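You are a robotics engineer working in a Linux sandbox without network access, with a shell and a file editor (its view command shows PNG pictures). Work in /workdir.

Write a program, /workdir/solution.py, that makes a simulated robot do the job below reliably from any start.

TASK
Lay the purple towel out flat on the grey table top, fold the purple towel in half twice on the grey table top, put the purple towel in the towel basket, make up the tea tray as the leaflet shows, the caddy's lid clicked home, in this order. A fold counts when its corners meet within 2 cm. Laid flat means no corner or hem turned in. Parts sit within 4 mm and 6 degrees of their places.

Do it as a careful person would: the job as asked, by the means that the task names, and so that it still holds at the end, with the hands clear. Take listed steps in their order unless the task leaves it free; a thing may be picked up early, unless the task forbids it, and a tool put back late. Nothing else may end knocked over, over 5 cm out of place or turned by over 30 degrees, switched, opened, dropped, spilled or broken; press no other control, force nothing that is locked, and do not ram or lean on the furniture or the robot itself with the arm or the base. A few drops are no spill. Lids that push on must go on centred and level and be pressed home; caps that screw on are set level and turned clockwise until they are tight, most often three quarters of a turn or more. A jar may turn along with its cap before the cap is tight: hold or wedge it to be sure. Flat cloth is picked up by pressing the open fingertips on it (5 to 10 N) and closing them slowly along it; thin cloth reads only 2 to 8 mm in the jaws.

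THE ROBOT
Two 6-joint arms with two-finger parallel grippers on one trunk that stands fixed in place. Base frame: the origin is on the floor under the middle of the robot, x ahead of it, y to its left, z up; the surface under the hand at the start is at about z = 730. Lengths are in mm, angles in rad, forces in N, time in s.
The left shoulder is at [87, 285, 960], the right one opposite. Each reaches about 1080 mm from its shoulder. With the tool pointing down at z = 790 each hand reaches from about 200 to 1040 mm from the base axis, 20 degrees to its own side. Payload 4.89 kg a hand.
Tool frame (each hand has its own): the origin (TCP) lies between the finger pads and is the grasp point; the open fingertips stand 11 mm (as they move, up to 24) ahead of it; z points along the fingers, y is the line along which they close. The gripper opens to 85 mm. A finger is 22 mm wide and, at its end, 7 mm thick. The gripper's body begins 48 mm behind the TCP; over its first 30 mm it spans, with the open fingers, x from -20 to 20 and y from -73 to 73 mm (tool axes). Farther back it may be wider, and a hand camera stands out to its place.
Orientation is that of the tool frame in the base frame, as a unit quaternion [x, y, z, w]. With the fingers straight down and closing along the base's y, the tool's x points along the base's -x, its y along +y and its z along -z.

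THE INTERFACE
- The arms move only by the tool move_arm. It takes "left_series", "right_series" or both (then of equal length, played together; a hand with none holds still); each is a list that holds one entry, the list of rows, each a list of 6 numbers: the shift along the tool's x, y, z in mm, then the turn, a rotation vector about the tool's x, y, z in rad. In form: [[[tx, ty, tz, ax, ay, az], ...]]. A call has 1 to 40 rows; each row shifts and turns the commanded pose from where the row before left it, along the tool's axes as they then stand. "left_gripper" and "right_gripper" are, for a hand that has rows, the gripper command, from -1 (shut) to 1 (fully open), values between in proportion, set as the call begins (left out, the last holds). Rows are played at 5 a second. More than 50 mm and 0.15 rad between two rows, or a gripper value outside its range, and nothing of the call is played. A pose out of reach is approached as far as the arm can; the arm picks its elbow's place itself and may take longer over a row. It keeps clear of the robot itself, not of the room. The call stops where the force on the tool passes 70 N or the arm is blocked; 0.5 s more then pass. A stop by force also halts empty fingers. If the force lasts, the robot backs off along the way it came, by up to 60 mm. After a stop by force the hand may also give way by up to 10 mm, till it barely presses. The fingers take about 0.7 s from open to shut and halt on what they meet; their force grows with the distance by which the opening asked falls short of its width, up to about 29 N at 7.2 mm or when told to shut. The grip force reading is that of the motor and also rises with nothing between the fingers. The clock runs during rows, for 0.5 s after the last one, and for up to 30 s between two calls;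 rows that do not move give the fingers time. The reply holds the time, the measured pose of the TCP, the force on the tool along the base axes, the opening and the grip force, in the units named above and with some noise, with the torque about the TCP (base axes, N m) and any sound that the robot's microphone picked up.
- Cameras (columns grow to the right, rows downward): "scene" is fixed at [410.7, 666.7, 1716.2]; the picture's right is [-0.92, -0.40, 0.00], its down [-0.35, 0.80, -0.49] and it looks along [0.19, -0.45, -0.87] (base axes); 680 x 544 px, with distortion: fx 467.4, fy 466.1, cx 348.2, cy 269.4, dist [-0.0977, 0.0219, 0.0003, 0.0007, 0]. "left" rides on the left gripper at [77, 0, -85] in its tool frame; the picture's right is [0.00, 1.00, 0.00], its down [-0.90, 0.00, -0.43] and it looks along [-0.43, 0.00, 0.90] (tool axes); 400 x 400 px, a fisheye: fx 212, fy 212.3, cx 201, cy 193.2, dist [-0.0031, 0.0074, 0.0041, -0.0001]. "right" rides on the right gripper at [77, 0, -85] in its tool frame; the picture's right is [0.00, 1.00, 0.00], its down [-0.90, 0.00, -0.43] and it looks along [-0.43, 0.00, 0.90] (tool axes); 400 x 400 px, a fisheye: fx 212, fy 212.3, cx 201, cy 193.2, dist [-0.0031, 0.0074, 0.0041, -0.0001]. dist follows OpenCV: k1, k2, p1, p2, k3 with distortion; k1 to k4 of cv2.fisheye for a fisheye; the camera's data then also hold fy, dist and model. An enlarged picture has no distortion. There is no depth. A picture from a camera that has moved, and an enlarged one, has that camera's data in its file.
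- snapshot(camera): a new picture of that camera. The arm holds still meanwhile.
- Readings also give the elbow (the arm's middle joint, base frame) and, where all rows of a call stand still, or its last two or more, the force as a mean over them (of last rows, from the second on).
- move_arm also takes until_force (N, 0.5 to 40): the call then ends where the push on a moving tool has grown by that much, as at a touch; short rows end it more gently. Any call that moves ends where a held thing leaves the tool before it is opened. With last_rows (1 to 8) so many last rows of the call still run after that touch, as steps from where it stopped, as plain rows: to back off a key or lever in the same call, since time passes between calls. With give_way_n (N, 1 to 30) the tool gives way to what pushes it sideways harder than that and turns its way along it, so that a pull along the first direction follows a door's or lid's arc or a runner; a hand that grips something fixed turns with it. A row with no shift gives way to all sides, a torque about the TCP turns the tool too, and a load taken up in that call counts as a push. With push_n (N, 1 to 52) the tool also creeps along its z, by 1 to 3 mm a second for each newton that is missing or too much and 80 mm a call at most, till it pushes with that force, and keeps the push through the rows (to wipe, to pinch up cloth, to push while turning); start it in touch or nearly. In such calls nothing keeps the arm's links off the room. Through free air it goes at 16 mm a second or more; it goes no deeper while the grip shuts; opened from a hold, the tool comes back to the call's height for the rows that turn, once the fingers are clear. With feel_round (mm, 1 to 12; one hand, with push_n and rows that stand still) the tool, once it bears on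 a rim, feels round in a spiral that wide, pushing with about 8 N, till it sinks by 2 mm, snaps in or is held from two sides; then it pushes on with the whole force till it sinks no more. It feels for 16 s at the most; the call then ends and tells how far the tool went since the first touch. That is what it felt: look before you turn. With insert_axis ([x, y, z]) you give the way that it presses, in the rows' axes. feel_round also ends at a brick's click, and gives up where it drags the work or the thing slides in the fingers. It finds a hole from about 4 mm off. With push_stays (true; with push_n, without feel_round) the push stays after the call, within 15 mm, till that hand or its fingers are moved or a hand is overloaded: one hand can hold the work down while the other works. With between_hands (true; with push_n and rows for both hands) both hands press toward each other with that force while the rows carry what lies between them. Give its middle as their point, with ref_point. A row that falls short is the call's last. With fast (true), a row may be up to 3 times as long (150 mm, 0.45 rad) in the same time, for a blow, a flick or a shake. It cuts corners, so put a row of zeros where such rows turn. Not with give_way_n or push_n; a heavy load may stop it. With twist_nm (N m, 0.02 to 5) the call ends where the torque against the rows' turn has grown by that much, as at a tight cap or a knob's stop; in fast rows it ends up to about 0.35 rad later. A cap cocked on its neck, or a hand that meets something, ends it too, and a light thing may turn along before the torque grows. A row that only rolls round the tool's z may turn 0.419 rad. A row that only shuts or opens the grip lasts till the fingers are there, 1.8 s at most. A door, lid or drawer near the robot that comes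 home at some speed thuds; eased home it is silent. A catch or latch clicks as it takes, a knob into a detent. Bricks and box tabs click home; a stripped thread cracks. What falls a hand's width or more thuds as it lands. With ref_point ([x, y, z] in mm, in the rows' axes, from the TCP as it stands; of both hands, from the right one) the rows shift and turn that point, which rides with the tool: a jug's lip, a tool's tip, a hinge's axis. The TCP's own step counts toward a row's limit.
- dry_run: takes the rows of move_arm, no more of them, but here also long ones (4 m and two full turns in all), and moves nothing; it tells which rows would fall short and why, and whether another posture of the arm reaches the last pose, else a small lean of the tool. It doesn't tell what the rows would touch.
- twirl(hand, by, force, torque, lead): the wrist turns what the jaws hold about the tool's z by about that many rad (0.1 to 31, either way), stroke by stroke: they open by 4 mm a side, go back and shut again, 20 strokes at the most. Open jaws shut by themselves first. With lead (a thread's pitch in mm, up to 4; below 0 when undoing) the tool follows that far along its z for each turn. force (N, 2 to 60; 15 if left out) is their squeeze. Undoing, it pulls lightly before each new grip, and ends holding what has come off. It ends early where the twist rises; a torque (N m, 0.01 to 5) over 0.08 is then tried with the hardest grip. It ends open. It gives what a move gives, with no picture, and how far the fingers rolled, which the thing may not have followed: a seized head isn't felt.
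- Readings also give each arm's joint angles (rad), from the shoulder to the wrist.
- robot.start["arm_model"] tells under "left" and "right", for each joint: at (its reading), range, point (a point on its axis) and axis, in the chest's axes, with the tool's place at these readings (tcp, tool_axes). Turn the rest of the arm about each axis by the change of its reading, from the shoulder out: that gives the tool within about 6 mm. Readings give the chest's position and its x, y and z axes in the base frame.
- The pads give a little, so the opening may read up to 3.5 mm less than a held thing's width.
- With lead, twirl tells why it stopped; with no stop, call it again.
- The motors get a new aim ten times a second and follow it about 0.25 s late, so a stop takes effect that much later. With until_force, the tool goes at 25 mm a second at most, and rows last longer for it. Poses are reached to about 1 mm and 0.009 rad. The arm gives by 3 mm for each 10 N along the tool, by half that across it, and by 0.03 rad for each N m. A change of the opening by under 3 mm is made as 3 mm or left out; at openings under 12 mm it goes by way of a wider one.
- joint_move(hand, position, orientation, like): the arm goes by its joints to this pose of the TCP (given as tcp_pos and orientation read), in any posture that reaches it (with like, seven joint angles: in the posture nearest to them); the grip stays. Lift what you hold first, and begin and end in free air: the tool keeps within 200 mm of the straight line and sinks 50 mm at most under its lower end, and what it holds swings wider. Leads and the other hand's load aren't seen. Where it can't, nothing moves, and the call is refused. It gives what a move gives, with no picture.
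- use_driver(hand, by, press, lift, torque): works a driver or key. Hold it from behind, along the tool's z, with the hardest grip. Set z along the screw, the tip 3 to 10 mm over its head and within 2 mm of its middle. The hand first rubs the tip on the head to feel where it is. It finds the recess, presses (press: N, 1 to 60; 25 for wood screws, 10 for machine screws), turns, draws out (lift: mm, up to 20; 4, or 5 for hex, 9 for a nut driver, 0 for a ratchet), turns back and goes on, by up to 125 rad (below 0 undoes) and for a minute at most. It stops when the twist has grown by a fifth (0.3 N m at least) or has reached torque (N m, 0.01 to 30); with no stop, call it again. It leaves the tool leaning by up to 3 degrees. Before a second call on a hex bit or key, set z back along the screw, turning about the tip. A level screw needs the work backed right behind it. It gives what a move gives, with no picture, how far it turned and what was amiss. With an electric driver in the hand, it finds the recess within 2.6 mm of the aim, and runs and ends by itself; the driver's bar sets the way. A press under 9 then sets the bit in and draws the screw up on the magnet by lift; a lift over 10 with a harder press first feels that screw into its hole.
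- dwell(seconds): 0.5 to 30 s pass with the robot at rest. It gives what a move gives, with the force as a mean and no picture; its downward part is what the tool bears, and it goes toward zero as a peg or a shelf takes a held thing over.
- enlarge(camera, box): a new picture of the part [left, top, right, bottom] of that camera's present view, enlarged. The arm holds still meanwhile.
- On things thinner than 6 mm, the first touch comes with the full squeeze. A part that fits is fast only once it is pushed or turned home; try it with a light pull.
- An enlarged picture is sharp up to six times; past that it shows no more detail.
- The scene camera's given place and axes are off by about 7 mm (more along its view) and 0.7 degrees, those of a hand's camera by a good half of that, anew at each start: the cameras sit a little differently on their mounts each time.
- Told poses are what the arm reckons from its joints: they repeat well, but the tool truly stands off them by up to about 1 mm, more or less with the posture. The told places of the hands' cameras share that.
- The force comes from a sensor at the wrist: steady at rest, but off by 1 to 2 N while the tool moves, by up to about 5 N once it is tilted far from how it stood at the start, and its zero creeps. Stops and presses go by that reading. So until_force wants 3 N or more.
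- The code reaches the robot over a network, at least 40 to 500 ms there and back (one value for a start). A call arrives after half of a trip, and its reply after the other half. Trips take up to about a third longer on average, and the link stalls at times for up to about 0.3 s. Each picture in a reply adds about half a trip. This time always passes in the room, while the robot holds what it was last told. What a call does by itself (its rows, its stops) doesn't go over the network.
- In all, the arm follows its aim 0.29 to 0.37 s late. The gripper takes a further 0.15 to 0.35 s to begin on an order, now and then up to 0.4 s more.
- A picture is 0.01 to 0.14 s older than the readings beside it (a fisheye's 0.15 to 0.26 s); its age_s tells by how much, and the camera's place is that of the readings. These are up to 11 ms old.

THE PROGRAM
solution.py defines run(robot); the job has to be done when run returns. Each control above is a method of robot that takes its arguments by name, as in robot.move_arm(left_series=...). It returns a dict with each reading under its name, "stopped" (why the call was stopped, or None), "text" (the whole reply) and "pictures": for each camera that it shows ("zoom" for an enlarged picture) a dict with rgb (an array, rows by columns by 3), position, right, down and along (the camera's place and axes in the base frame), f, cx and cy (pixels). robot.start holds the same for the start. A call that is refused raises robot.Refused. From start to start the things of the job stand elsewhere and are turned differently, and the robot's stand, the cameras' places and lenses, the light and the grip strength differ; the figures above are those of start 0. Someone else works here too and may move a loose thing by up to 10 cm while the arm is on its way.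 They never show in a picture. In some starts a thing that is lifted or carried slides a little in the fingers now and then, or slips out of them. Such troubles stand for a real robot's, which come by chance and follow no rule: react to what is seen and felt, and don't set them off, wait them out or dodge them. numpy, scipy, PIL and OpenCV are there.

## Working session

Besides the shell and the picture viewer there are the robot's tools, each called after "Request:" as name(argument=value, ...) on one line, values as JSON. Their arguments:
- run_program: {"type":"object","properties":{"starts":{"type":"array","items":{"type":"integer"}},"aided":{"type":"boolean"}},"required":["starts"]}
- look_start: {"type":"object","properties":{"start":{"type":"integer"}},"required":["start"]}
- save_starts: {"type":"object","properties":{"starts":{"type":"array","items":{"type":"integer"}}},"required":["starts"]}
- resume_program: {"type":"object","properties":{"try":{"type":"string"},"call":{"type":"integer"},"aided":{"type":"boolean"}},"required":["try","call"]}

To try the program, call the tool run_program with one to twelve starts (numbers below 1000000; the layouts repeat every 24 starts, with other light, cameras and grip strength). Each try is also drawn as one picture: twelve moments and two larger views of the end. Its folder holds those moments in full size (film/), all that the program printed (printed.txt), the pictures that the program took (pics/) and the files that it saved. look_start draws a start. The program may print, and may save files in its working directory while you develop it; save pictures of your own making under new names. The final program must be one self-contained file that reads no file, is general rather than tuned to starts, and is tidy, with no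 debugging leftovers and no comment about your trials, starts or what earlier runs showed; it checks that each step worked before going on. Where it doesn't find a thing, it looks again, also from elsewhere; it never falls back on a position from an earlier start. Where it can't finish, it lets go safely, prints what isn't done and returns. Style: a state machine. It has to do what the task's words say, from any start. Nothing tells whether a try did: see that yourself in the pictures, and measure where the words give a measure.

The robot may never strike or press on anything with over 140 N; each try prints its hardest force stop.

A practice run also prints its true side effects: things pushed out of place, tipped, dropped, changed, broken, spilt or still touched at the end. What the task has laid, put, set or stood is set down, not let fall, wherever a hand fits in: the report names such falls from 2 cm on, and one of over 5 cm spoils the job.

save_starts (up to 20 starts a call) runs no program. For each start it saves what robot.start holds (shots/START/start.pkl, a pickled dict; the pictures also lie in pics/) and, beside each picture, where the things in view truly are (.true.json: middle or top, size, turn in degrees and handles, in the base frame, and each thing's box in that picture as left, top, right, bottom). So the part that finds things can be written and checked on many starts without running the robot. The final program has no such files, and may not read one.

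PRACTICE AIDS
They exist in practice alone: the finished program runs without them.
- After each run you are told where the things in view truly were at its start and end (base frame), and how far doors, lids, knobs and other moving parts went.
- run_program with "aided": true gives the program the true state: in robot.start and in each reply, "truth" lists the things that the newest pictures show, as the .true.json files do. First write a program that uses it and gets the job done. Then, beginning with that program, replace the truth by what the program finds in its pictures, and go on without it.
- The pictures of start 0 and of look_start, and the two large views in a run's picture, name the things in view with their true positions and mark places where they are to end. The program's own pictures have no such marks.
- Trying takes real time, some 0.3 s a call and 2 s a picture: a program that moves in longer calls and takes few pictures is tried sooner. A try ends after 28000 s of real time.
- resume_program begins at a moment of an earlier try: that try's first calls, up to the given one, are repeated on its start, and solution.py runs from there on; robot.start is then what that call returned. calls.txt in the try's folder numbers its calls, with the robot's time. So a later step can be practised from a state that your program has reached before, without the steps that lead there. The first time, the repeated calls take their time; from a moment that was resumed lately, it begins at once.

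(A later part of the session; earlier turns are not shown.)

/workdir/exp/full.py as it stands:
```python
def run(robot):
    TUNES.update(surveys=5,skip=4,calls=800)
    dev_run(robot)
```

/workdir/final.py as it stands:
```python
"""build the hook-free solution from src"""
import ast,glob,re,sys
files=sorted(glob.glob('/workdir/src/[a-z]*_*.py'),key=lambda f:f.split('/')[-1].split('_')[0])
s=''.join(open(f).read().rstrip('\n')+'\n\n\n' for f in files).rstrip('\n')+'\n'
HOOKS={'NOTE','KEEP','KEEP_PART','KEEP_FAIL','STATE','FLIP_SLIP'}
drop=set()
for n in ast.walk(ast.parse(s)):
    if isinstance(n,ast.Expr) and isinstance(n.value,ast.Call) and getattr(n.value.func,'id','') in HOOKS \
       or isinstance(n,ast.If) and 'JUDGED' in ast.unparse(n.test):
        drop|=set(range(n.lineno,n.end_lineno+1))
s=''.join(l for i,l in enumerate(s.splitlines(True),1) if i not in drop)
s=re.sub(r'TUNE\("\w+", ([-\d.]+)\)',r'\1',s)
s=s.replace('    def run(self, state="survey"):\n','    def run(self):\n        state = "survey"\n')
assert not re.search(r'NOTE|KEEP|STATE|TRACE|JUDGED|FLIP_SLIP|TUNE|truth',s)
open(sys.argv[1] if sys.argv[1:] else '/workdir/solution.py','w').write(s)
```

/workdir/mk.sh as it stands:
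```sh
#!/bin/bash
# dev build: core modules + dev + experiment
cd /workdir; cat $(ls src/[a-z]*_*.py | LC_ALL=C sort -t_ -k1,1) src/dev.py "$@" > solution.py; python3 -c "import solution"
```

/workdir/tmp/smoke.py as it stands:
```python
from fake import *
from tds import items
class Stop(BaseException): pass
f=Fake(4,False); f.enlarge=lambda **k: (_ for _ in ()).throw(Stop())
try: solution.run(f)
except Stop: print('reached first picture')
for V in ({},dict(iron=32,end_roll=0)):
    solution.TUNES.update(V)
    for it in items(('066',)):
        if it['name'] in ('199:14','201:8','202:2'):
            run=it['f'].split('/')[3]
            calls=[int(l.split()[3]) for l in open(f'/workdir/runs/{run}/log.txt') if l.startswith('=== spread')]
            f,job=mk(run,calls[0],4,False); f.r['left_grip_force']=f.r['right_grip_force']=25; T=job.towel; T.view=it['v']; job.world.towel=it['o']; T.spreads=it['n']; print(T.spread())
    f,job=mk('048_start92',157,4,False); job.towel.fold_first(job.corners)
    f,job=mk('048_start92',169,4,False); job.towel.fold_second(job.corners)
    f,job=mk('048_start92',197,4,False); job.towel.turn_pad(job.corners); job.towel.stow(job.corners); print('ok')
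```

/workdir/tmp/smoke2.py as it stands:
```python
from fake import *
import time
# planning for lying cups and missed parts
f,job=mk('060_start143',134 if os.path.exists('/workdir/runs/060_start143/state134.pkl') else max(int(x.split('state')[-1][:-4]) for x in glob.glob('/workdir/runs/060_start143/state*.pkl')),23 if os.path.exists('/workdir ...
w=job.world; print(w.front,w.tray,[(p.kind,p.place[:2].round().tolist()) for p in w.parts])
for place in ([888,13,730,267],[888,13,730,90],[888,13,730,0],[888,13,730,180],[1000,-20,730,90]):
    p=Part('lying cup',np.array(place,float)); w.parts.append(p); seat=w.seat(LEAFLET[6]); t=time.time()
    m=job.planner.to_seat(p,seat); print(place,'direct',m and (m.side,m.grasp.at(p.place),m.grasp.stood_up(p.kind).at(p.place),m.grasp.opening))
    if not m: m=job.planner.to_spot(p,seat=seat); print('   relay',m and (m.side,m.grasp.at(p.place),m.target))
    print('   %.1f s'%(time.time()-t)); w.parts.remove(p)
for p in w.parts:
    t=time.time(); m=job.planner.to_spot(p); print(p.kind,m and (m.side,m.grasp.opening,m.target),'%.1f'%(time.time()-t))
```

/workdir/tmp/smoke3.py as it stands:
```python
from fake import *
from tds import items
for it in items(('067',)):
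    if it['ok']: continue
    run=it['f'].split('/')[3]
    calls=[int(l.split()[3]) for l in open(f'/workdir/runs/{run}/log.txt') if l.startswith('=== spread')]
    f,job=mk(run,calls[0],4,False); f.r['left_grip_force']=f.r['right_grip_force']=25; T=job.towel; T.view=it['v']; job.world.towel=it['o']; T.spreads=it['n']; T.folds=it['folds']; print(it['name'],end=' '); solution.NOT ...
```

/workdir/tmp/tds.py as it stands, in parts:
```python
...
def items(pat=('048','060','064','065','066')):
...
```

```bash
cd /workdir && ./mk.sh exp/full.py && cd tmp && (timeout 200 python3 smoke.py | tail -5; timeout 150 python3 smoke2.py | tail -5; timeout 150 python3 smoke3.py | tail -5); cd /workdir && python3 final.py && python3 -c "import solution" && cp solution.py bak/solution_085.py && cp -r src bak/src_085
```

```text
  * tightened [(5, 0.1)]
  * tightened [(5, 0.1)]
  * tightened [(5, 0.0)]
  * tightened [(5, 0.0)]
ok
sweet ('left', 56, array([914. , 267. , 730. ,  94.7])) 0.4
outer lid ('right', 78.7, array([ 614., -133.,  730.,    0.])) 0.4
teapot ('left', 25.7, array([854. , 667. , 730. ,  32.5])) 0.0
teapot lid ('left', 37.6, array([834., 347., 730.,   0.])) 0.2
cup ('left', 77, array([834., 307., 730.,  20.])) 0.2
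214:11 grips {'left': array([603.8, 160. , 756.5,   8.3]), 'right': array([815.6,  28.3, 756.5,  69.5])}
214:12 grips {'left': array([693.9, 263.8, 756.5,  33.6]), 'right': array([846.2, -19.1, 756.5,  23.4])}
215:2 grips {'left': array([836.7, 206.6, 756.5, -26.9]), 'right': array([723.1,  20.6, 756.5, -32.7])}
215:3 hem grips {'left': (array([552. , 264.5]), -85.93368122519402), 'right': (array([568.5, -11.5]), 94.06631877480598)}
216:2 grips {'left': array([737.7, 208.9, 756.5, -29.5]), 'right': array([630.7,  12.6, 756.5, -35.9])}
```

Request:
run_program(starts=[2412,2413,2414,2415,2416,2417,2418,2419,2420,2421,2422,2423], aided=false)

```text
start 2412: the program ran to its end; ended at 803 s after 408 calls; force stops 0; side effects: none; picture: runs/085_start2412/film.png
truly, at the start (base frame, mm): purple towel middle [625.0, 20.0, 750.0], its own corners [[524.0, 44.0, 734.0], [593.0, -53.0, 733.0], [632.0, -109.0, 737.0], [709.0, 156.0, 739.0]], 34% lying open; grey table top top [858.0, -30.0, 730.0], turned -90.0 degrees; chaki basket top [779.0, -388.0, 734.0], turned -93.0 degrees; lacquer tea tray middle [600.0, 270.0, 740.0], turned -94.0 degrees; clay teapot middle [902.0, 382.0, 762.0], turned -170.0 degrees; tea strainer middle [782.0, 182.0, 749.0], turned 176.0 degrees; clay teapot lid middle [903.0, 159.0, 744.0], turned -88.0 degrees; copper caddy middle [553.0, -242.0, 762.0], turned -40.0 degrees; inner caddy lid middle [604.0, -373.0, 739.0], turned -38.0 degrees; celadon cup middle [856.0, 14.0, 758.0], turned 114.0 degrees; celadon cup middle [901.0, -127.0, 758.0], turned 179.0 degrees; wrapped sweet middle [758.0, -218.0, 738.0], turned -4.0 degrees; outer caddy lid middle [585.0, -529.0, 745.0], turned 78.0 degrees; towel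 basket middle [779.0, -388.0, 744.0], turned -93.0 degrees
truly, at the end (base frame, mm): purple towel middle [784.0, -386.0, 746.0], its own corners [[697.0, -444.0, 737.0], [694.0, -444.0, 747.0], [703.0, -454.0, 757.0], [708.0, -450.0, 737.0]], 26% lying open; grey table top top [858.0, -30.0, 730.0], turned -90.0 degrees; chaki basket top [779.0, -388.0, 734.0], turned -93.0 degrees; lacquer tea tray middle [598.0, 268.0, 740.0], turned -94.0 degrees; clay teapot middle [602.0, 321.0, 770.0], turned -89.0 degrees; tea strainer middle [624.0, 310.0, 781.0], turned 157.0 degrees; clay teapot lid middle [623.0, 311.0, 807.0], turned -68.0 degrees; copper caddy middle [636.0, 200.0, 770.0], turned 0.0 degrees; inner caddy lid middle [636.0, 200.0, 805.0], turned -29.0 degrees; celadon cup middle [547.0, 256.0, 766.0], turned 165.0 degrees; celadon cup middle [557.0, 191.0, 766.0], turned -141.0 degrees; wrapped sweet middle [543.0, 335.0, 746.0], turned -94.0 degrees; outer caddy lid middle [636.0, 200.0, 804.0], turned 105.0 degrees
The job is done.

start 2413: the program ran to its end; ended at 826 s after 407 calls; force stops 0; side effects: none; picture: runs/085_start2413/film.png
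truly, at the start (base frame, mm): purple towel middle [667.0, 43.0, 750.0], its own corners [[571.0, 95.0, 733.0], [622.0, -22.0, 733.0], [641.0, -74.0, 735.0], [786.0, 151.0, 739.0]], 33% lying open; grey table top top [858.0, -30.0, 730.0], turned -90.0 degrees; chaki basket top [757.0, -280.0, 734.0], turned -173.0 degrees; lacquer tea tray middle [610.0, 300.0, 740.0], turned -100.0 degrees; clay teapot middle [928.0, 424.0, 762.0], turned -177.0 degrees; tea strainer middle [784.0, 221.0, 749.0], turned 95.0 degrees; clay teapot lid middle [903.0, 271.0, 744.0], turned -76.0 degrees; copper caddy middle [568.0, -224.0, 762.0], turned 77.0 degrees; inner caddy lid middle [588.0, -421.0, 739.0], turned -154.0 degrees; celadon cup middle [894.0, 0.0, 758.0], turned -154.0 degrees; celadon cup middle [872.0, 127.0, 758.0], turned -162.0 degrees; wrapped sweet middle [852.0, -96.0, 738.0], turned 122.0 degrees; outer caddy lid middle [703.0, -507.0, 745.0], turned -84.0 degrees; towel basket middle [757.0, -280.0, 744.0], turned -173.0 degrees
truly, at the end (base frame, mm): purple towel middle [759.0, -274.0, 746.0], its own corners [[693.0, -362.0, 737.0], [688.0, -360.0, 746.0], [696.0, -353.0, 762.0], [699.0, -346.0, 737.0]], 26% lying open; grey table top top [858.0, -30.0, 730.0], turned -90.0 degrees; chaki basket top [757.0, -280.0, 734.0], turned -173.0 degrees; lacquer tea tray middle [609.0, 298.0, 740.0], turned -100.0 degrees; clay teapot middle [618.0, 352.0, 770.0], turned -97.0 degrees; tea strainer middle [638.0, 338.0, 781.0], turned 113.0 degrees; clay teapot lid middle [637.0, 339.0, 807.0], turned -76.0 degrees; copper caddy middle [639.0, 225.0, 770.0], turned 119.0 degrees; celadon cup middle [557.0, 291.0, 766.0], turned -115.0 degrees; celadon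 cup middle [561.0, 225.0, 766.0], turned 170.0 degrees; wrapped sweet middle [559.0, 368.0, 746.0], turned -100.0 degrees; outer caddy lid middle [639.0, 225.0, 804.0], turned -98.0 degrees
The job is done.

start 2414: the program ran to its end; ended at 884 s after 439 calls; force stops 0; side effects: none; picture: runs/085_start2414/film.png
truly, at the start (base frame, mm): purple towel middle [680.0, 20.0, 749.0], its own corners [[588.0, 66.0, 733.0], [633.0, -39.0, 733.0], [658.0, -102.0, 738.0], [801.0, 130.0, 738.0]], 34% lying open; grey table top top [858.0, 20.0, 730.0], turned -90.0 degrees; chaki basket top [732.0, -281.0, 734.0], turned -94.0 degrees; lacquer tea tray middle [647.0, 299.0, 740.0], turned -86.0 degrees; clay teapot middle [944.0, 431.0, 762.0], turned -94.0 degrees; tea strainer middle [902.0, 167.0, 749.0], turned 145.0 degrees; clay teapot lid middle [855.0, 299.0, 744.0], turned 172.0 degrees; copper caddy middle [566.0, -146.0, 762.0], turned 71.0 degrees; inner caddy lid middle [540.0, -314.0, 739.0], turned -115.0 degrees; celadon cup middle [806.0, 211.0, 758.0], turned -98.0 degrees; celadon cup middle [841.0, -89.0, 758.0], turned -130.0 degrees; wrapped sweet middle [896.0, 46.0, 738.0], turned -79.0 degrees; outer caddy lid middle [559.0, -481.0, 745.0], turned -51.0 degrees; towel basket middle [732.0, -281.0, 744.0], turned -94.0 degrees
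truly, at the end (base frame, mm): purple towel middle [737.0, -280.0, 746.0], its own corners [[651.0, -343.0, 737.0], [651.0, -347.0, 744.0], [652.0, -344.0, 757.0], [664.0, -347.0, 737.0]], 26% lying open; grey table top top [858.0, 20.0, 730.0], turned -90.0 degrees; chaki basket top [732.0, -281.0, 734.0], turned -94.0 degrees; lacquer tea tray middle [644.0, 295.0, 740.0], turned -86.0 degrees; clay teapot middle [640.0, 350.0, 770.0], turned -85.0 degrees; tea strainer middle [662.0, 341.0, 781.0], turned -164.0 degrees; clay teapot lid middle [662.0, 340.0, 807.0], turned 172.0 degrees; copper caddy middle [691.0, 231.0, 770.0], turned 110.0 degrees; inner caddy lid middle [690.0, 231.0, 805.0], turned -81.0 degrees; celadon cup middle [595.0, 276.0, 766.0], turned -58.0 degrees; celadon cup middle [615.0, 212.0, 766.0], turned -136.0 degrees; wrapped sweet middle [581.0, 352.0, 746.0], turned -86.0 degrees; outer caddy lid middle [691.0, 231.0, 804.0], turned -1.0 degrees
The job is done.

start 2415: the program ran to its end; ended at 1211 s after 577 calls; force stops 0; side effects: none; picture: runs/085_start2415/film.png
truly, at the start (base frame, mm): purple towel middle [630.0, -30.0, 749.0], its own corners [[538.0, 16.0, 733.0], [583.0, -89.0, 733.0], [608.0, -152.0, 738.0], [751.0, 80.0, 738.0]], 34% lying open; grey table top top [808.0, -30.0, 730.0], turned -90.0 degrees; chaki basket top [734.0, -364.0, 734.0], turned -86.0 degrees; lacquer tea tray middle [559.0, 310.0, 740.0], turned -99.0 degrees; clay teapot middle [817.0, 458.0, 762.0], turned -179.0 degrees; tea strainer middle [835.0, 76.0, 749.0], turned 29.0 degrees; clay teapot lid middle [963.0, 244.0, 744.0], turned 16.0 degrees; copper caddy middle [452.0, -132.0, 762.0],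 turned -86.0 degrees; inner caddy lid middle [554.0, -203.0, 739.0], turned 149.0 degrees; celadon cup middle [612.0, 122.0, 758.0], turned 31.0 degrees; celadon cup middle [790.0, 244.0, 758.0], turned 21.0 degrees; wrapped sweet middle [664.0, -198.0, 738.0], turned -19.0 degrees; outer caddy lid middle [563.0, -485.0, 745.0], turned -133.0 degrees; towel basket middle [734.0, -364.0, 744.0], turned -86.0 degrees; leaflet middle [1048.0, -166.0, 863.0], turned -85.0 degrees
truly, at the end (base frame, mm): purple towel middle [740.0, -366.0, 746.0], its own corners [[662.0, -443.0, 737.0], [659.0, -442.0, 750.0], [661.0, -423.0, 759.0], [673.0, -432.0, 737.0]], 26% lying open; grey table top top [808.0, -30.0, 730.0], turned -90.0 degrees; chaki basket top [734.0, -364.0, 734.0], turned -86.0 degrees; lacquer tea tray middle [558.0, 312.0, 740.0], turned -98.0 degrees; clay teapot middle [568.0, 367.0, 770.0], turned -100.0 degrees; tea strainer middle [587.0, 352.0, 781.0], turned 79.0 degrees; clay teapot lid middle [586.0, 352.0, 807.0], turned 26.0 degrees; copper caddy middle [591.0, 241.0, 770.0], turned -64.0 degrees; inner caddy lid middle [591.0, 241.0, 805.0], turned 139.0 degrees; celadon cup middle [507.0, 304.0, 766.0], turned -90.0 degrees; celadon cup middle [511.0, 238.0, 766.0], turned -9.0 degrees; wrapped sweet middle [507.0, 382.0, 746.0], turned -99.0 degrees; outer caddy lid middle [591.0, 241.0, 804.0], turned -102.0 degrees
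Trouble in 'make_room': stopped in row 10 (left hand): the held thing left the tool; the commanded pose is now the measured one.
Trouble in 'assemble': stopped in row 7 (left hand): the held thing left the tool; the commanded pose is now the measured one.
Trouble in 'assemble': the outer lid has slid in the fingers.
Trouble in 'assemble': stopped in row 6 (left hand): the held thing left the tool; the commanded pose is now the measured one.
The job is done.

start 2416: the program ran to its end; ended at 903 s after 451 calls; force stops 0; side effects: none; picture: runs/085_start2416/film.png
truly, at the start (base frame, mm): purple towel middle [730.0, 70.0, 749.0], its own corners [[638.0, 116.0, 733.0], [683.0, 11.0, 733.0], [708.0, -52.0, 738.0], [851.0, 180.0, 738.0]], 34% lying open; grey table top top [908.0, 70.0, 730.0], turned -90.0 degrees; chaki basket top [832.0, -266.0, 734.0], turned 176.0 degrees; lacquer tea tray middle [694.0, 457.0, 740.0], turned -103.0 degrees; clay teapot middle [991.0, 541.0, 762.0], turned 178.0 degrees; tea strainer middle [912.0, 262.0, 749.0], turned -177.0 degrees; clay teapot lid middle [1065.0, 277.0, 744.0], turned -20.0 degrees; copper caddy middle [659.0, -288.0, 762.0], turned -125.0 degrees; inner caddy lid middle [588.0, 97.0, 739.0], turned -56.0 degrees; celadon cup middle [906.0, 115.0, 758.0], turned -178.0 degrees; celadon cup middle [813.0, 251.0, 758.0], turned 174.0 degrees; wrapped sweet middle [954.0, 16.0, 738.0], turned -71.0 degrees; outer caddy lid middle [657.0, -427.0, 745.0], turned 70.0 degrees; towel basket middle [832.0, -266.0, 744.0], turned 176.0 degrees
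truly, at the end (base frame, mm): purple towel middle [833.0, -260.0, 746.0], its own corners [[749.0, -332.0, 737.0], [747.0, -329.0, 750.0], [763.0, -332.0, 760.0], [758.0, -322.0, 737.0]], 26% lying open; grey table top top [908.0, 70.0, 730.0], turned -90.0 degrees; chaki basket top [832.0, -266.0, 734.0], turned 176.0 degrees; lacquer tea tray middle [694.0, 455.0, 740.0], turned -103.0 degrees; clay teapot middle [706.0, 509.0, 770.0], turned -104.0 degrees; tea strainer middle [725.0, 494.0, 781.0], turned 173.0 degrees; clay teapot lid middle [726.0, 494.0, 807.0], turned 41.0 degrees; copper caddy middle [720.0, 381.0, 770.0], turned -75.0 degrees; inner caddy lid middle [720.0, 381.0, 805.0], turned -35.0 degrees; celadon cup middle [642.0, 385.0, 766.0], turned -118.0 degrees; celadon cup middle [641.0, 452.0, 766.0], turned -155.0 degrees; wrapped sweet middle [648.0, 529.0, 746.0], turned -103.0 degrees; outer caddy lid middle [720.0, 381.0, 804.0], turned 140.0 degrees
The job is done.

start 2417: the program ran to its end; ended at 2308 s after 863 calls; force stops 0; side effects: none; picture: runs/085_start2417/film.png
truly, at the start (base frame, mm): purple towel middle [683.0, 85.0, 750.0], its own corners [[591.0, 130.0, 734.0], [637.0, 24.0, 733.0], [657.0, -40.0, 735.0], [801.0, 196.0, 737.0]], 35% lying open; grey table top top [858.0, 70.0, 730.0], turned -90.0 degrees; chaki basket top [756.0, -315.0, 734.0], turned -68.0 degrees; lacquer tea tray middle [611.0, 453.0, 740.0], turned 100.0 degrees; clay teapot middle [924.0, 448.0, 762.0], turned -174.0 degrees; tea strainer middle [935.0, -36.0, 749.0], turned -124.0 degrees; clay teapot lid middle [881.0, 242.0, 744.0], turned 150.0 degrees; copper caddy middle [567.0, -113.0, 762.0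], turned -172.0 degrees; inner caddy lid middle [816.0, -57.0, 739.0], turned 71.0 degrees; celadon cup middle [782.0, 365.0, 758.0], turned 133.0 degrees; celadon cup middle [675.0, 196.0, 758.0], turned 58.0 degrees; wrapped sweet middle [920.0, 155.0, 738.0], turned -9.0 degrees; outer caddy lid middle [543.0, -296.0, 745.0], turned -83.0 degrees; towel basket middle [756.0, -315.0, 744.0], turned -68.0 degrees
truly, at the end (base frame, mm): purple towel middle [759.0, -318.0, 746.0], its own corners [[670.0, -266.0, 738.0], [667.0, -269.0, 751.0], [657.0, -281.0, 757.0], [665.0, -278.0, 737.0]], 26% lying open; grey table top top [858.0, 70.0, 730.0], turned -90.0 degrees; chaki basket top [756.0, -315.0, 734.0], turned -68.0 degrees; lacquer tea tray middle [614.0, 451.0, 740.0], turned 100.0 degrees; clay teapot middle [624.0, 394.0, 770.0], turned 98.0 degrees; tea strainer middle [600.0, 402.0, 781.0], turned -130.0 degrees; clay teapot lid middle [600.0, 402.0, 807.0], turned 160.0 degrees; copper caddy middle [562.0, 509.0, 770.0], turned -122.0 degrees; inner caddy lid middle [562.0, 509.0, 805.0], turned 141.0 degrees; celadon cup middle [661.0, 474.0, 766.0], turned -177.0 degrees; celadon cup middle [634.0, 536.0, 766.0], turned 127.0 degrees; wrapped sweet middle [685.0, 399.0, 746.0], turned 101.0 degrees; outer caddy lid middle [562.0, 509.0, 804.0], turned -14.0 degrees
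Trouble in 'assemble': the strainer is not properly between the fingers.
Trouble in 'assemble': the strainer is not properly between the fingers.
The job is done.

start 2418: the program ran to its end; ended at 924 s after 412 calls; force stops 0; side effects: none; picture: runs/085_start2418/film.png
truly, at the start (base frame, mm): purple towel middle [635.0, 7.0, 750.0], its own corners [[542.0, 54.0, 733.0], [580.0, -61.0, 733.0], [611.0, -112.0, 737.0], [753.0, 111.0, 738.0]], 30% lying open; grey table top top [808.0, -30.0, 730.0], turned -90.0 degrees; chaki basket top [807.0, -325.0, 734.0], turned 110.0 degrees; lacquer tea tray middle [561.0, 337.0, 740.0], turned -92.0 degrees; clay teapot middle [841.0, 436.0, 762.0], turned -118.0 degrees; tea strainer middle [736.0, 225.0, 749.0], turned 24.0 degrees; clay teapot lid middle [932.0, 240.0, 744.0], turned -100.0 degrees; copper caddy middle [610.0, -447.0, 762.0], turned -4.0 degrees; inner caddy lid middle [611.0, -555.0, 739.0], turned 28.0 degrees; celadon cup middle [852.0, 114.0, 758.0], turned -69.0 degrees; celadon cup middle [878.0, -118.0, 758.0], turned 14.0 degrees; wrapped sweet middle [858.0, 15.0, 738.0], turned 174.0 degrees; outer caddy lid middle [526.0, -185.0, 745.0], turned 109.0 degrees; towel basket middle [807.0, -325.0, 744.0], turned 110.0 degrees
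truly, at the end (base frame, mm): purple towel middle [806.0, -332.0, 746.0], its own corners [[718.0, -275.0, 737.0], [715.0, -274.0, 744.0], [718.0, -273.0, 758.0], [721.0, -287.0, 737.0]], 26% lying open; grey table top top [808.0, -30.0, 730.0], turned -90.0 degrees; chaki basket top [807.0, -325.0, 734.0], turned 110.0 degrees; lacquer tea tray middle [561.0, 337.0, 740.0], turned -92.0 degrees; clay teapot middle [564.0, 393.0, 770.0], turned -94.0 degrees; tea strainer middle [584.0, 381.0, 781.0], turned 56.0 degrees; clay teapot lid middle [584.0, 382.0, 807.0], turned -91.0 degrees; copper caddy middle [601.0, 270.0, 770.0], turned -13.0 degrees; celadon cup middle [511.0, 324.0, 766.0], turned -19.0 degrees; celadon cup middle [523.0, 259.0, 766.0], turned 54.0 degrees; wrapped sweet middle [504.0, 402.0, 746.0], turned -92.0 degrees; outer caddy lid middle [601.0, 270.0, 804.0], turned 151.0 degrees
The job is done.

start 2419: the program ran to its end; ended at 1003 s after 499 calls; force stops 0; side effects: none; picture: runs/085_start2419/film.png
truly, at the start (base frame, mm): purple towel middle [734.0, 128.0, 750.0], its own corners [[633.0, 157.0, 733.0], [696.0, 59.0, 733.0], [738.0, -3.0, 733.0], [831.0, 257.0, 738.0]], 37% lying open; grey table top top [908.0, 70.0, 730.0], turned -90.0 degrees; chaki basket top [807.0, -300.0, 734.0], turned -64.0 degrees; lacquer tea tray middle [684.0, 488.0, 740.0], turned 86.0 degrees; clay teapot middle [968.0, 476.0, 762.0], turned -114.0 degrees; tea strainer middle [859.0, 313.0, 749.0], turned -28.0 degrees; clay teapot lid middle [956.0, 302.0, 744.0], turned -11.0 degrees; copper caddy middle [555.0, -107.0, 762.0], turned 114.0 degrees; inner caddy lid middle [660.0, -81.0, 739.0], turned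 -42.0 degrees; celadon cup middle [918.0, -48.0, 758.0], turned 13.0 degrees; celadon cup middle [910.0, 158.0, 758.0], turned -70.0 degrees; wrapped sweet middle [826.0, -54.0, 738.0], turned 38.0 degrees; outer caddy lid middle [602.0, -312.0, 745.0], turned 128.0 degrees; towel basket middle [807.0, -300.0, 744.0], turned -64.0 degrees
truly, at the end (base frame, mm): purple towel middle [809.0, -303.0, 746.0], its own corners [[711.0, -262.0, 737.0], [710.0, -259.0, 745.0], [710.0, -270.0, 761.0], [716.0, -273.0, 737.0]], 26% lying open; grey table top top [908.0, 70.0, 730.0], turned -90.0 degrees; chaki basket top [807.0, -300.0, 734.0], turned -64.0 degrees; lacquer tea tray middle [684.0, 486.0, 740.0], turned 86.0 degrees; clay teapot middle [679.0, 431.0, 770.0], turned 86.0 degrees; tea strainer middle [658.0, 442.0, 781.0], turned -10.0 degrees; clay teapot lid middle [658.0, 442.0, 807.0], turned -1.0 degrees; copper caddy middle [646.0, 555.0, 770.0], turned 163.0 degrees; inner caddy lid middle [646.0, 554.0, 805.0], turned 8.0 degrees; celadon cup middle [723.0, 563.0, 766.0], turned 103.0 degrees; celadon cup middle [734.0, 497.0, 766.0], turned -21.0 degrees; wrapped sweet middle [739.0, 419.0, 746.0], turned 86.0 degrees; outer caddy lid middle [646.0, 555.0, 804.0], turned -163.0 degrees
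Trouble in 'assemble': the caddy is not where it was.
The job is done.

start 2420: the program ran to its end; ended at 1317 s after 534 calls; force stops 0; side effects: none; picture: runs/085_start2420/film.png
truly, at the start (base frame, mm): purple towel middle [667.0, 140.0, 750.0], its own corners [[571.0, 178.0, 734.0], [628.0, 77.0, 733.0], [641.0, 22.0, 737.0], [775.0, 261.0, 738.0]], 33% lying open; grey table top top [858.0, 70.0, 730.0], turned -90.0 degrees; chaki basket top [754.0, -297.0, 734.0], turned -87.0 degrees; lacquer tea tray middle [599.0, 419.0, 740.0], turned -97.0 degrees; clay teapot middle [865.0, 537.0, 762.0], turned 54.0 degrees; tea strainer middle [905.0, 348.0, 749.0], turned 17.0 degrees; clay teapot lid middle [946.0, 204.0, 744.0], turned -127.0 degrees; copper caddy middle [534.0, 32.0, 762.0], turned -106.0 degrees; inner caddy lid middle [539.0, -306.0, 739.0], turned -121.0 degrees; celadon cup middle [996.0, 338.0, 758.0], turned 179.0 degrees; celadon cup middle [850.0, -119.0, 758.0], turned 93.0 degrees; wrapped sweet middle [856.0, 108.0, 738.0], turned -73.0 degrees; outer caddy lid middle [650.0, -465.0, 745.0], turned 102.0 degrees; towel basket middle [754.0, -297.0, 744.0], turned -87.0 degrees
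truly, at the end (base frame, mm): purple towel middle [757.0, -297.0, 746.0], its own corners [[679.0, -371.0, 737.0], [681.0, -375.0, 744.0], [683.0, -375.0, 756.0], [693.0, -371.0, 737.0]], 26% lying open; grey table top top [858.0, 70.0, 730.0], turned -90.0 degrees; chaki basket top [754.0, -297.0, 734.0], turned -87.0 degrees; lacquer tea tray middle [597.0, 420.0, 740.0], turned -96.0 degrees; clay teapot middle [603.0, 473.0, 770.0], turned -93.0 degrees; tea strainer middle [623.0, 462.0, 781.0], turned 33.0 degrees; clay teapot lid middle [624.0, 462.0, 807.0], turned -107.0 degrees; copper caddy middle [632.0, 351.0, 770.0], turned -73.0 degrees; celadon cup middle [553.0, 345.0, 766.0], turned 140.0 degrees; celadon cup middle [546.0, 410.0, 766.0], turned 153.0 degrees; wrapped sweet middle [545.0, 487.0, 746.0], turned -97.0 degrees; outer caddy lid middle [632.0, 351.0, 804.0], turned -144.0 degrees
Trouble in 'assemble': the teapot is not where it was.
Trouble in 'assemble': stopped in row 6 (left hand): the held thing left the tool; the commanded pose is now the measured one.
Planning anew: the outer lid does not go into its place.
The job is done.

start 2421: the program ran to its end; ended at 1132 s after 470 calls; force stops 0; side effects: none; picture: runs/085_start2421/film.png
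truly, at the start (base frame, mm): purple towel middle [676.0, 28.0, 748.0], its own corners [[593.0, 69.0, 733.0], [619.0, -22.0, 733.0], [629.0, -77.0, 735.0], [806.0, 113.0, 737.0]], 35% lying open; grey table top top [858.0, 20.0, 730.0], turned -90.0 degrees; chaki basket top [829.0, -357.0, 734.0], turned 19.0 degrees; lacquer tea tray middle [683.0, 387.0, 740.0], turned 84.0 degrees; clay teapot middle [873.0, 443.0, 762.0], turned 14.0 degrees; tea strainer middle [930.0, 99.0, 749.0], turned 135.0 degrees; clay teapot lid middle [830.0, 187.0, 744.0], turned -67.0 degrees; copper caddy middle [546.0, 11.0, 762.0], turned 92.0 degrees; inner caddy lid middle [575.0, -184.0, 739.0], turned -60.0 degrees; celadon cup middle [921.0, -136.0, 758.0], turned -60.0 degrees; celadon cup middle [607.0, 136.0, 758.0], turned 16.0 degrees; wrapped sweet middle [702.0, -166.0, 738.0], turned -95.0 degrees; outer caddy lid middle [635.0, -451.0, 745.0], turned 146.0 degrees; towel basket middle [829.0, -357.0, 744.0], turned 19.0 degrees
truly, at the end (base frame, mm): purple towel middle [834.0, -367.0, 746.0], its own corners [[738.0, -317.0, 737.0], [739.0, -308.0, 743.0], [748.0, -309.0, 758.0], [751.0, -325.0, 737.0]], 27% lying open; grey table top top [858.0, 20.0, 730.0], turned -90.0 degrees; chaki basket top [829.0, -357.0, 734.0], turned 19.0 degrees; lacquer tea tray middle [683.0, 387.0, 740.0], turned 84.0 degrees; clay teapot middle [678.0, 332.0, 770.0], turned 84.0 degrees; tea strainer middle [658.0, 344.0, 781.0], turned 174.0 degrees; clay teapot lid middle [657.0, 344.0, 807.0], turned -67.0 degrees; copper caddy middle [648.0, 457.0, 770.0], turned 120.0 degrees; inner caddy lid middle [648.0, 457.0, 805.0], turned 0.0 degrees; celadon cup middle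 [726.0, 463.0, 766.0], turned -73.0 degrees; celadon cup middle [735.0, 397.0, 766.0], turned 105.0 degrees; wrapped sweet middle [736.0, 319.0, 746.0], turned 85.0 degrees; outer caddy lid middle [648.0, 457.0, 804.0], turned -135.0 degrees
The job is done.

start 2422: the program ran to its end; ended at 1021 s after 465 calls; force stops 0; side effects: none; picture: runs/085_start2422/film.png
truly, at the start (base frame, mm): purple towel middle [736.0, 167.0, 750.0], its own corners [[647.0, 222.0, 734.0], [686.0, 111.0, 733.0], [697.0, 49.0, 736.0], [868.0, 253.0, 738.0]], 35% lying open; grey table top top [908.0, 120.0, 730.0], turned -90.0 degrees; chaki basket top [864.0, -251.0, 734.0], turned -84.0 degrees; lacquer tea tray middle [645.0, 475.0, 740.0], turned 104.0 degrees; clay teapot middle [936.0, 499.0, 762.0], turned 110.0 degrees; tea strainer middle [957.0, 371.0, 749.0], turned -105.0 degrees; clay teapot lid middle [920.0, 169.0, 744.0], turned -36.0 degrees; copper caddy middle [616.0, -86.0, 762.0], turned 8.0 degrees; inner caddy lid middle [723.0, -84.0, 739.0], turned 85.0 degrees; celadon cup middle [958.0, 74.0, 758.0], turned -173.0 degrees; celadon cup middle [800.0, 273.0, 758.0], turned -50.0 degrees; wrapped sweet middle [885.0, -45.0, 738.0], turned -7.0 degrees; outer caddy lid middle [650.0, -249.0, 745.0], turned -122.0 degrees; towel basket middle [864.0, -251.0, 744.0], turned -84.0 degrees
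truly, at the end (base frame, mm): purple towel middle [868.0, -247.0, 746.0], its own corners [[795.0, -331.0, 737.0], [793.0, -331.0, 749.0], [797.0, -317.0, 760.0], [802.0, -313.0, 737.0]], 26% lying open; grey table top top [908.0, 120.0, 730.0], turned -90.0 degrees; chaki basket top [864.0, -251.0, 734.0], turned -84.0 degrees; lacquer tea tray middle [645.0, 475.0, 740.0], turned 104.0 degrees; clay teapot middle [658.0, 421.0, 770.0], turned 104.0 degrees; tea strainer middle [634.0, 426.0, 781.0], turned -125.0 degrees; clay teapot lid middle [633.0, 425.0, 807.0], turned -7.0 degrees; copper caddy middle [589.0, 529.0, 770.0], turned 59.0 degrees; inner caddy lid middle [589.0, 530.0, 805.0], turned 154.0 degrees; celadon cup middle [691.0, 501.0, 766.0], turned -98.0 degrees; celadon cup middle [660.0, 561.0, 766.0], turned 16.0 degrees; wrapped sweet middle [718.0, 429.0, 746.0], turned 104.0 degrees; outer caddy lid middle [589.0, 529.0, 804.0], turned -52.0 degrees
Trouble in 'assemble': the outer lid has slid in the fingers.
Trouble while recovering: stopped in row 1 (left hand): the held thing left the tool; the commanded pose is now the measured one.
The job is done.

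start 2423: the program ran to its end; ended at 1212 s after 591 calls; force stops 0; side effects: none; picture: runs/085_start2423/film.png
truly, at the start (base frame, mm): purple towel middle [730.0, 120.0, 749.0], its own corners [[638.0, 166.0, 733.0], [683.0, 61.0, 733.0], [708.0, -2.0, 738.0], [851.0, 230.0, 738.0]], 34% lying open; grey table top top [908.0, 120.0, 730.0], turned -90.0 degrees; chaki basket top [855.0, -184.0, 734.0], turned 98.0 degrees; lacquer tea tray middle [663.0, 445.0, 740.0], turned -90.0 degrees; clay teapot middle [936.0, 548.0, 762.0], turned 32.0 degrees; tea strainer middle [706.0, 258.0, 749.0], turned 107.0 degrees; clay teapot lid middle [901.0, 372.0, 744.0], turned -30.0 degrees; copper caddy middle [599.0, -279.0, 762.0], turned 121.0 degrees; inner caddy lid middle [660.0, -73.0, 739.0], turned 6.0 degrees; celadon cup middle [979.0, 119.0, 758.0], turned 75.0 degrees; celadon cup middle [896.0, 17.0, 758.0], turned 102.0 degrees; wrapped sweet middle [890.0, 174.0, 738.0], turned 95.0 degrees; outer caddy lid middle [642.0, -162.0, 745.0], turned -13.0 degrees
truly, at the end (base frame, mm): purple towel middle [855.0, -185.0, 746.0], its own corners [[788.0, -273.0, 737.0], [784.0, -266.0, 745.0], [792.0, -263.0, 761.0], [801.0, -264.0, 737.0]], 27% lying open; grey table top top [908.0, 120.0, 730.0], turned -90.0 degrees; chaki basket top [855.0, -184.0, 734.0], turned 98.0 degrees; lacquer tea tray middle [663.0, 454.0, 740.0], turned -88.0 degrees; clay teapot middle [663.0, 510.0, 770.0], turned -90.0 degrees; tea strainer middle [684.0, 499.0, 781.0], turned -164.0 degrees; clay teapot lid middle [683.0, 498.0, 807.0], turned -9.0 degrees; copper caddy middle [708.0, 390.0, 770.0], turned 172.0 degrees; inner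 caddy lid middle [708.0, 390.0, 805.0], turned 53.0 degrees; celadon cup middle [631.0, 372.0, 766.0], turned 55.0 degrees; celadon cup middle [614.0, 437.0, 766.0], turned 155.0 degrees; wrapped sweet middle [600.0, 513.0, 746.0], turned -88.0 degrees; outer caddy lid middle [708.0, 390.0, 804.0], turned 11.0 degrees
Trouble in 'assemble': the caddy has slid in the fingers.
Planning anew: the inner lid does not go into its place.
Planning anew: the outer lid does not go into its place.
Trouble in 'assemble': stopped in row 15 (left hand): the held thing left the tool; the commanded pose is now the measured one.
Trouble in 'assemble': stopped in row 10 (left hand): the held thing left the tool; the commanded pose is now the measured one.
The job is done.
```

```bash
cd /workdir && cat tmp/judge.py && head -2 tmp/e073.txt && cmp solution.py bak/solution_085.py && ls runs/085_start2412 runs/085_start2412/film
```

```text
"""end states: start | towel corners | tray | teapot | strainer | lid | caddy | outer | cup | cup | sweet"""
import sys,numpy as np
sys.path.insert(0,'/workdir')
def turned(p,a): c,s=np.cos(np.radians(a)),np.sin(np.radians(a)); return np.array(p,float)@np.array([[c,s],[-s,c]])
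w=lambda a:(a+180)%360-180
for l in open(sys.argv[1]):
    if not l.strip(): continue
    f=[np.array(x.split(),float) for x in l.split('|')]
    n,k,tray,pot,st,lid,cad,out,c1,c2,sw=f; k=k.reshape(4,2)
    off=lambda p,s: np.linalg.norm(turned(p[:2]-tray[:2],-tray[2])-s)
    potc=pot[:2]-turned([-10,-21.5],pot[2])
    cups=min(max(off(a,(15,-50)),off(b,(80,-35))) for a,b in((c1,c2),(c2,c1)))
    print(int(n[0]),'towel %.0f'%max(np.linalg.norm(a-b) for a in k for b in k),'pot %.1f %+.0f'%(off(potc,(-45,22)),w(pot[2]-tray[2])),'strainer %.1f lid %.1f caddy %.1f outer %.1f cups %.1f sweet %.1f %+.0f'%(off(st,(-45,22)),off(lid,(-45,22)),off(cad,(66,42)),off(out,(66,42)),cups,off(sw,(-62,-60)),w(sw[2]-tray[2])))
2400|664 -75 661 -76 659 -81 666 -89|549 461 -87|547 517 -88|568 506|568 506|596 397|596 397|519 380|500 444|486 521 -87
2401|690 -531 683 -527 693 -530 700 -522|636 354 -172|691 360 -173|683 338|683 338|577 303|577 303|614 402|552 378|690 422 -172
runs/085_start2412:
calls.txt
film
film.png
pics
printed.txt
solution.py

runs/085_start2412/film:
00_0s.png
01_23s.png
02_53s.png
03_123s.png
04_154s.png
05_203s.png
06_254s.png
07_317s.png
08_397s.png
09_556s.png
10_683s.png
11_803s.png
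```

```bash
cd /workdir && cat > tmp/e085.txt <<'EOF'
2412|697 -444 694 -444 703 -454 708 -450|598 268 -94|602 321 -89|624 310|623 311|636 200|636 200|547 256|557 191|543 335 -94
2413|693 -362 688 -360 696 -353 699 -346|609 298 -100|618 352 -97|638 338|637 339|639 225|639 225|557 291|561 225|559 368 -100
2414|651 -343 651 -347 652 -344 664 -347|644 295 -86|640 350 -85|662 341|662 340|691 231|691 231|595 276|615 212|581 352 -86
2415|662 -443 659 -442 661 -423 673 -432|558 312 -98|568 367 -100|587 352|586 352|591 241|591 241|507 304|511 238|507 382 -99
2416|749 -332 747 -329 763 -332 758 -322|694 455 -103|706 509 -104|725 494|726 494|720 381|720 381|642 385|641 452|648 529 -103
2417|670 -266 667 -269 657 -281 665 -278|614 451 100|624 394 98|600 402|600 402|562 509|562 509|661 474|634 536|685 399 101
2418|718 -275 715 -274 718 -273 721 -287|561 337 -92|564 393 -94|584 381|584 382|601 270|601 270|511 324|523 259|504 402 -92
2419|711 -262 710 -259 710 -270 716 -273|684 486 86|679 431 86|658 442|658 442|646 555|646 555|723 563|734 497|739 419 86
2420|679 -371 681 -375 683 -375 693 -371|597 420 -96|603 473 -93|623 462|624 462|632 351|632 351|553 345|546 410|545 487 -97
2421|738 -317 739 -308 748 -309 751 -325|683 387 84|678 332 84|658 344|657 344|648 457|648 457|726 463|735 397|736 319 85
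2422|795 -331 793 -331 797 -317 802 -313|645 475 104|658 421 104|634 426|633 425|589 529|589 529|691 501|660 561|718 429 104
2423|788 -273 784 -266 792 -263 801 -264|663 454 -88|663 510 -90|684 499|683 498|708 390|708 390|631 372|614 437|600 513 -88
EOF
python3 tmp/judge.py tmp/e085.txt; python3 - <<'EOF'
import numpy as np
for l in open('/workdir/tmp/e085.txt'):
    f=l.split('|'); k=np.array(f[1].split(),float).reshape(4,2)
    print(f[0], round(max(np.linalg.norm(a-b) for a in k for b in k),1))
EOF
cat tmp/towelsheet.py; python3 tmp/towelsheet.py tmp/ts085a.png runs/085_start241[2-5]; python3 tmp/towelsheet.py tmp/ts085b.png runs/085_start241[6-9]; python3 tmp/towelsheet.py tmp/ts085c.png runs/085_start242[0-3]
```

```text
2412 towel 15 pot 0.6 +5 strainer 1.6 lid 0.4 caddy 1.0 outer 1.0 cups 0.6 sweet 1.1 +0
2413 towel 18 pot 1.0 +3 strainer 0.7 lid 1.6 caddy 0.7 outer 0.7 cups 0.9 sweet 2.2 +0
2414 towel 14 pot 0.7 +1 strainer 0.9 lid 1.6 caddy 1.2 outer 1.2 cups 0.8 sweet 1.4 +0
2415 towel 20 pot 1.4 -2 strainer 1.8 lid 1.5 caddy 0.6 outer 0.6 cups 1.3 sweet 0.3 -1
2416 towel 16 pot 1.1 -1 strainer 0.6 lid 0.5 caddy 0.3 outer 0.3 cups 1.0 sweet 1.5 +0
2417 towel 20 pot 2.3 -2 strainer 0.9 lid 0.9 caddy 0.9 outer 0.9 cups 0.6 sweet 1.8 +1
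2418 towel 14 pot 0.4 -2 strainer 0.6 lid 1.0 caddy 0.5 outer 0.5 cups 0.8 sweet 1.2 +0
2419 towel 15 pot 0.7 +0 strainer 1.1 lid 1.1 caddy 0.7 outer 0.7 cups 1.5 sweet 1.1 +0
2420 towel 14 pot 0.7 +3 strainer 0.7 lid 0.6 caddy 1.0 outer 1.0 cups 1.2 sweet 1.5 -1
2421 towel 21 pot 1.3 +0 strainer 1.7 lid 0.8 caddy 0.1 outer 0.1 cups 0.8 sweet 0.2 +1
2422 towel 20 pot 0.5 +0 strainer 0.5 lid 1.8 caddy 0.7 outer 0.7 cups 1.3 sweet 0.4 +0
2423 towel 17 pot 1.1 -2 strainer 0.9 lid 1.8 caddy 0.9 outer 0.9 cups 0.8 sweet 1.2 +0
2412 15.2
2413 17.8
2414 13.6
2415 20.0
2416 16.3
2417 19.8
2418 14.3
2419 15.2
2420 14.0
2421 20.8
2422 20.1
2423 17.1
"""contact sheet of the towel pictures of runs: those that follow a long gap of calls and show much purple"""
import sys,cv2,numpy as np,glob,os
def purple(im):
    h=cv2.cvtColor(im,cv2.COLOR_BGR2HSV); return ((h[...,0]>120)&(h[...,0]<160)&(h[...,1]>60)).mean()
rows=[];s=int(os.environ.get('S',200));n=int(os.environ.get('N',8))
for run in sys.argv[2:]:
    fs=sorted(glob.glob(run+'/pics/*_zoom.png'),key=lambda f:int(f.split('/')[-1].split('_')[0])); ims=[];last=0
    for f in fs:
        c=int(f.split('/')[-1].split('_')[0]); gap=c-last; last=c
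        if gap<6: continue
        im=cv2.imread(f)
        if purple(im)<0.04: continue
        im=cv2.resize(im,(s,s),interpolation=cv2.INTER_AREA); cv2.putText(im,f'{run[-4:]}:{c}',(4,16),0,.5,(0,255,255),2); ims.append(im)
    while len(ims)%n: ims.append(np.zeros((s,s,3),np.uint8))
    rows+=[np.hstack(ims[i:i+n]) for i in range(0,len(ims),n)]
cv2.imwrite(sys.argv[1],np.vstack(rows))
```

```bash
cd /workdir && cat tmp/e073.txt | cut -d'|' -f1,2 && cat > tmp/bk.py <<'EOF'
import numpy as np
np.set_printoptions(precision=1,suppress=True,linewidth=160)
D={2412:((784,-386),(779,-388,-93),[[697,-444,737],[694,-444,747],[703,-454,757],[708,-450,737]]),
2413:((759,-274),(757,-280,-173),[[693,-362,737],[688,-360,746],[696,-353,762],[699,-346,737]]),
2414:((737,-280),(732,-281,-94),[[651,-343,737],[651,-347,744],[652,-344,757],[664,-347,737]]),
2415:((740,-366),(734,-364,-86),[[662,-443,737],[659,-442,750],[661,-423,759],[673,-432,737]]),
2416:((833,-260),(832,-266,176),[[749,-332,737],[747,-329,750],[763,-332,760],[758,-322,737]]),
2417:((759,-318),(756,-315,-68),[[670,-266,738],[667,-269,751],[657,-281,757],[665,-278,737]]),
2418:((806,-332),(807,-325,110),[[718,-275,737],[715,-274,744],[718,-273,758],[721,-287,737]]),
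2419:((809,-303),(807,-300,-64),[[711,-262,737],[710,-259,745],[710,-270,761],[716,-273,737]]),
2420:((757,-297),(754,-297,-87),[[679,-371,737],[681,-375,744],[683,-375,756],[693,-371,737]]),
2421:((834,-367),(829,-357,19),[[738,-317,737],[739,-308,743],[748,-309,758],[751,-325,737]]),
2422:((868,-247),(864,-251,-84),[[795,-331,737],[793,-331,749],[797,-317,760],[802,-313,737]]),
2423:((855,-185),(855,-184,98),[[788,-273,737],[784,-266,745],[792,-263,761],[801,-264,737]])}
R=[]
for n,(m,b,k) in D.items():
    k=np.array(k,float); u=np.array(m)-k[:,:2].mean(0); L=np.linalg.norm(u); u/=L; v=np.array([-u[1],u[0]])
    q=(k[:,:2]-m)@np.array([u,v]).T; q-=q.mean(0); R.append(q)
    print(n,'%.0f %4.0f'%(L,np.degrees(np.arctan2(u[1],u[0]))),q.ravel(),k[:,2])
R=np.array(R); print(R.mean(0).ravel()); print(R.std(0).ravel())
EOF
python3 tmp/bk.py
```

```text
2400|664 -75 661 -76 659 -81 666 -89
2401|690 -531 683 -527 693 -530 700 -522
2402|636 -390 624 -392 632 -386 643 -378
2403|711 -308 709 -307 718 -316 719 -313
2404|816 -404 823 -397 806 -398 811 -403
2405|548 -124 544 -126 543 -135 544 -140
2406|678 -427 660 -421 660 -423 666 -413
2407|817 -510 812 -507 821 -502 829 -502
2408|723 -432 717 -432 721 -431 733 -436
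2409|733 -304 732 -308 734 -308 748 -308
2410|721 -322 721 -313 725 -324 732 -325
2411|750 -319 751 -326 750 -326 766 -330
2412 104   37 [-0.4  5.3 -2.8  7.1 -1.6 -6.3  4.8 -6.1] [737. 747. 757. 737.]
2413 104   51 [-5.9 -3.4 -7.5  1.7  3.  -0.2 10.3  1.9] [737. 746. 762. 737.]
2414 105   38 [-1.3  3.9 -3.8  0.8 -1.2  2.5  6.4 -7.3] [737. 744. 757. 737.]
2415 103   42 [-6.7 -4.8 -8.2 -2.   6.  10.7  8.9 -4. ] [737. 750. 759. 737.]
2416 105   41 [-6.1  1.  -5.6  4.6  4.5 -8.2  7.3  2.6] [737. 750. 760. 737.]
2417 104  -25 [  1.5   9.    0.1   5.   -3.8 -10.1   2.1  -4. ] [738. 751. 757. 737.]
2418 104  -32 [-1.2  1.9 -4.3  1.2 -2.2  3.6  7.7 -6.7] [737. 744. 758. 737.]
2419 104  -21 [-2.1  3.5 -4.1  5.9 -0.2 -4.4  6.5 -5. ] [737. 745. 761. 737.]
2420 105   46 [-2.   5.  -3.5  0.8 -2.1 -0.7  7.7 -5.1] [737. 744. 756. 737.]
2421 104  -30 [-4.1 -5.  -7.7  3.3  0.6  7.  11.2 -5.3] [737. 743. 758. 737.]
2422 104   47 [-7.  -4.2 -8.4 -2.7  4.5  3.9 10.9  3. ] [737. 749. 760. 737.]
2423 103   52 [-7.1 -1.4 -4.1  6.   3.2  1.6  8.  -6.1] [737. 745. 761. 737.]
[-3.5  0.9 -5.   2.6  0.9 -0.   7.6 -3.5]
[2.8 4.4 2.5 3.1 3.1 6.  2.5 3.6]
```

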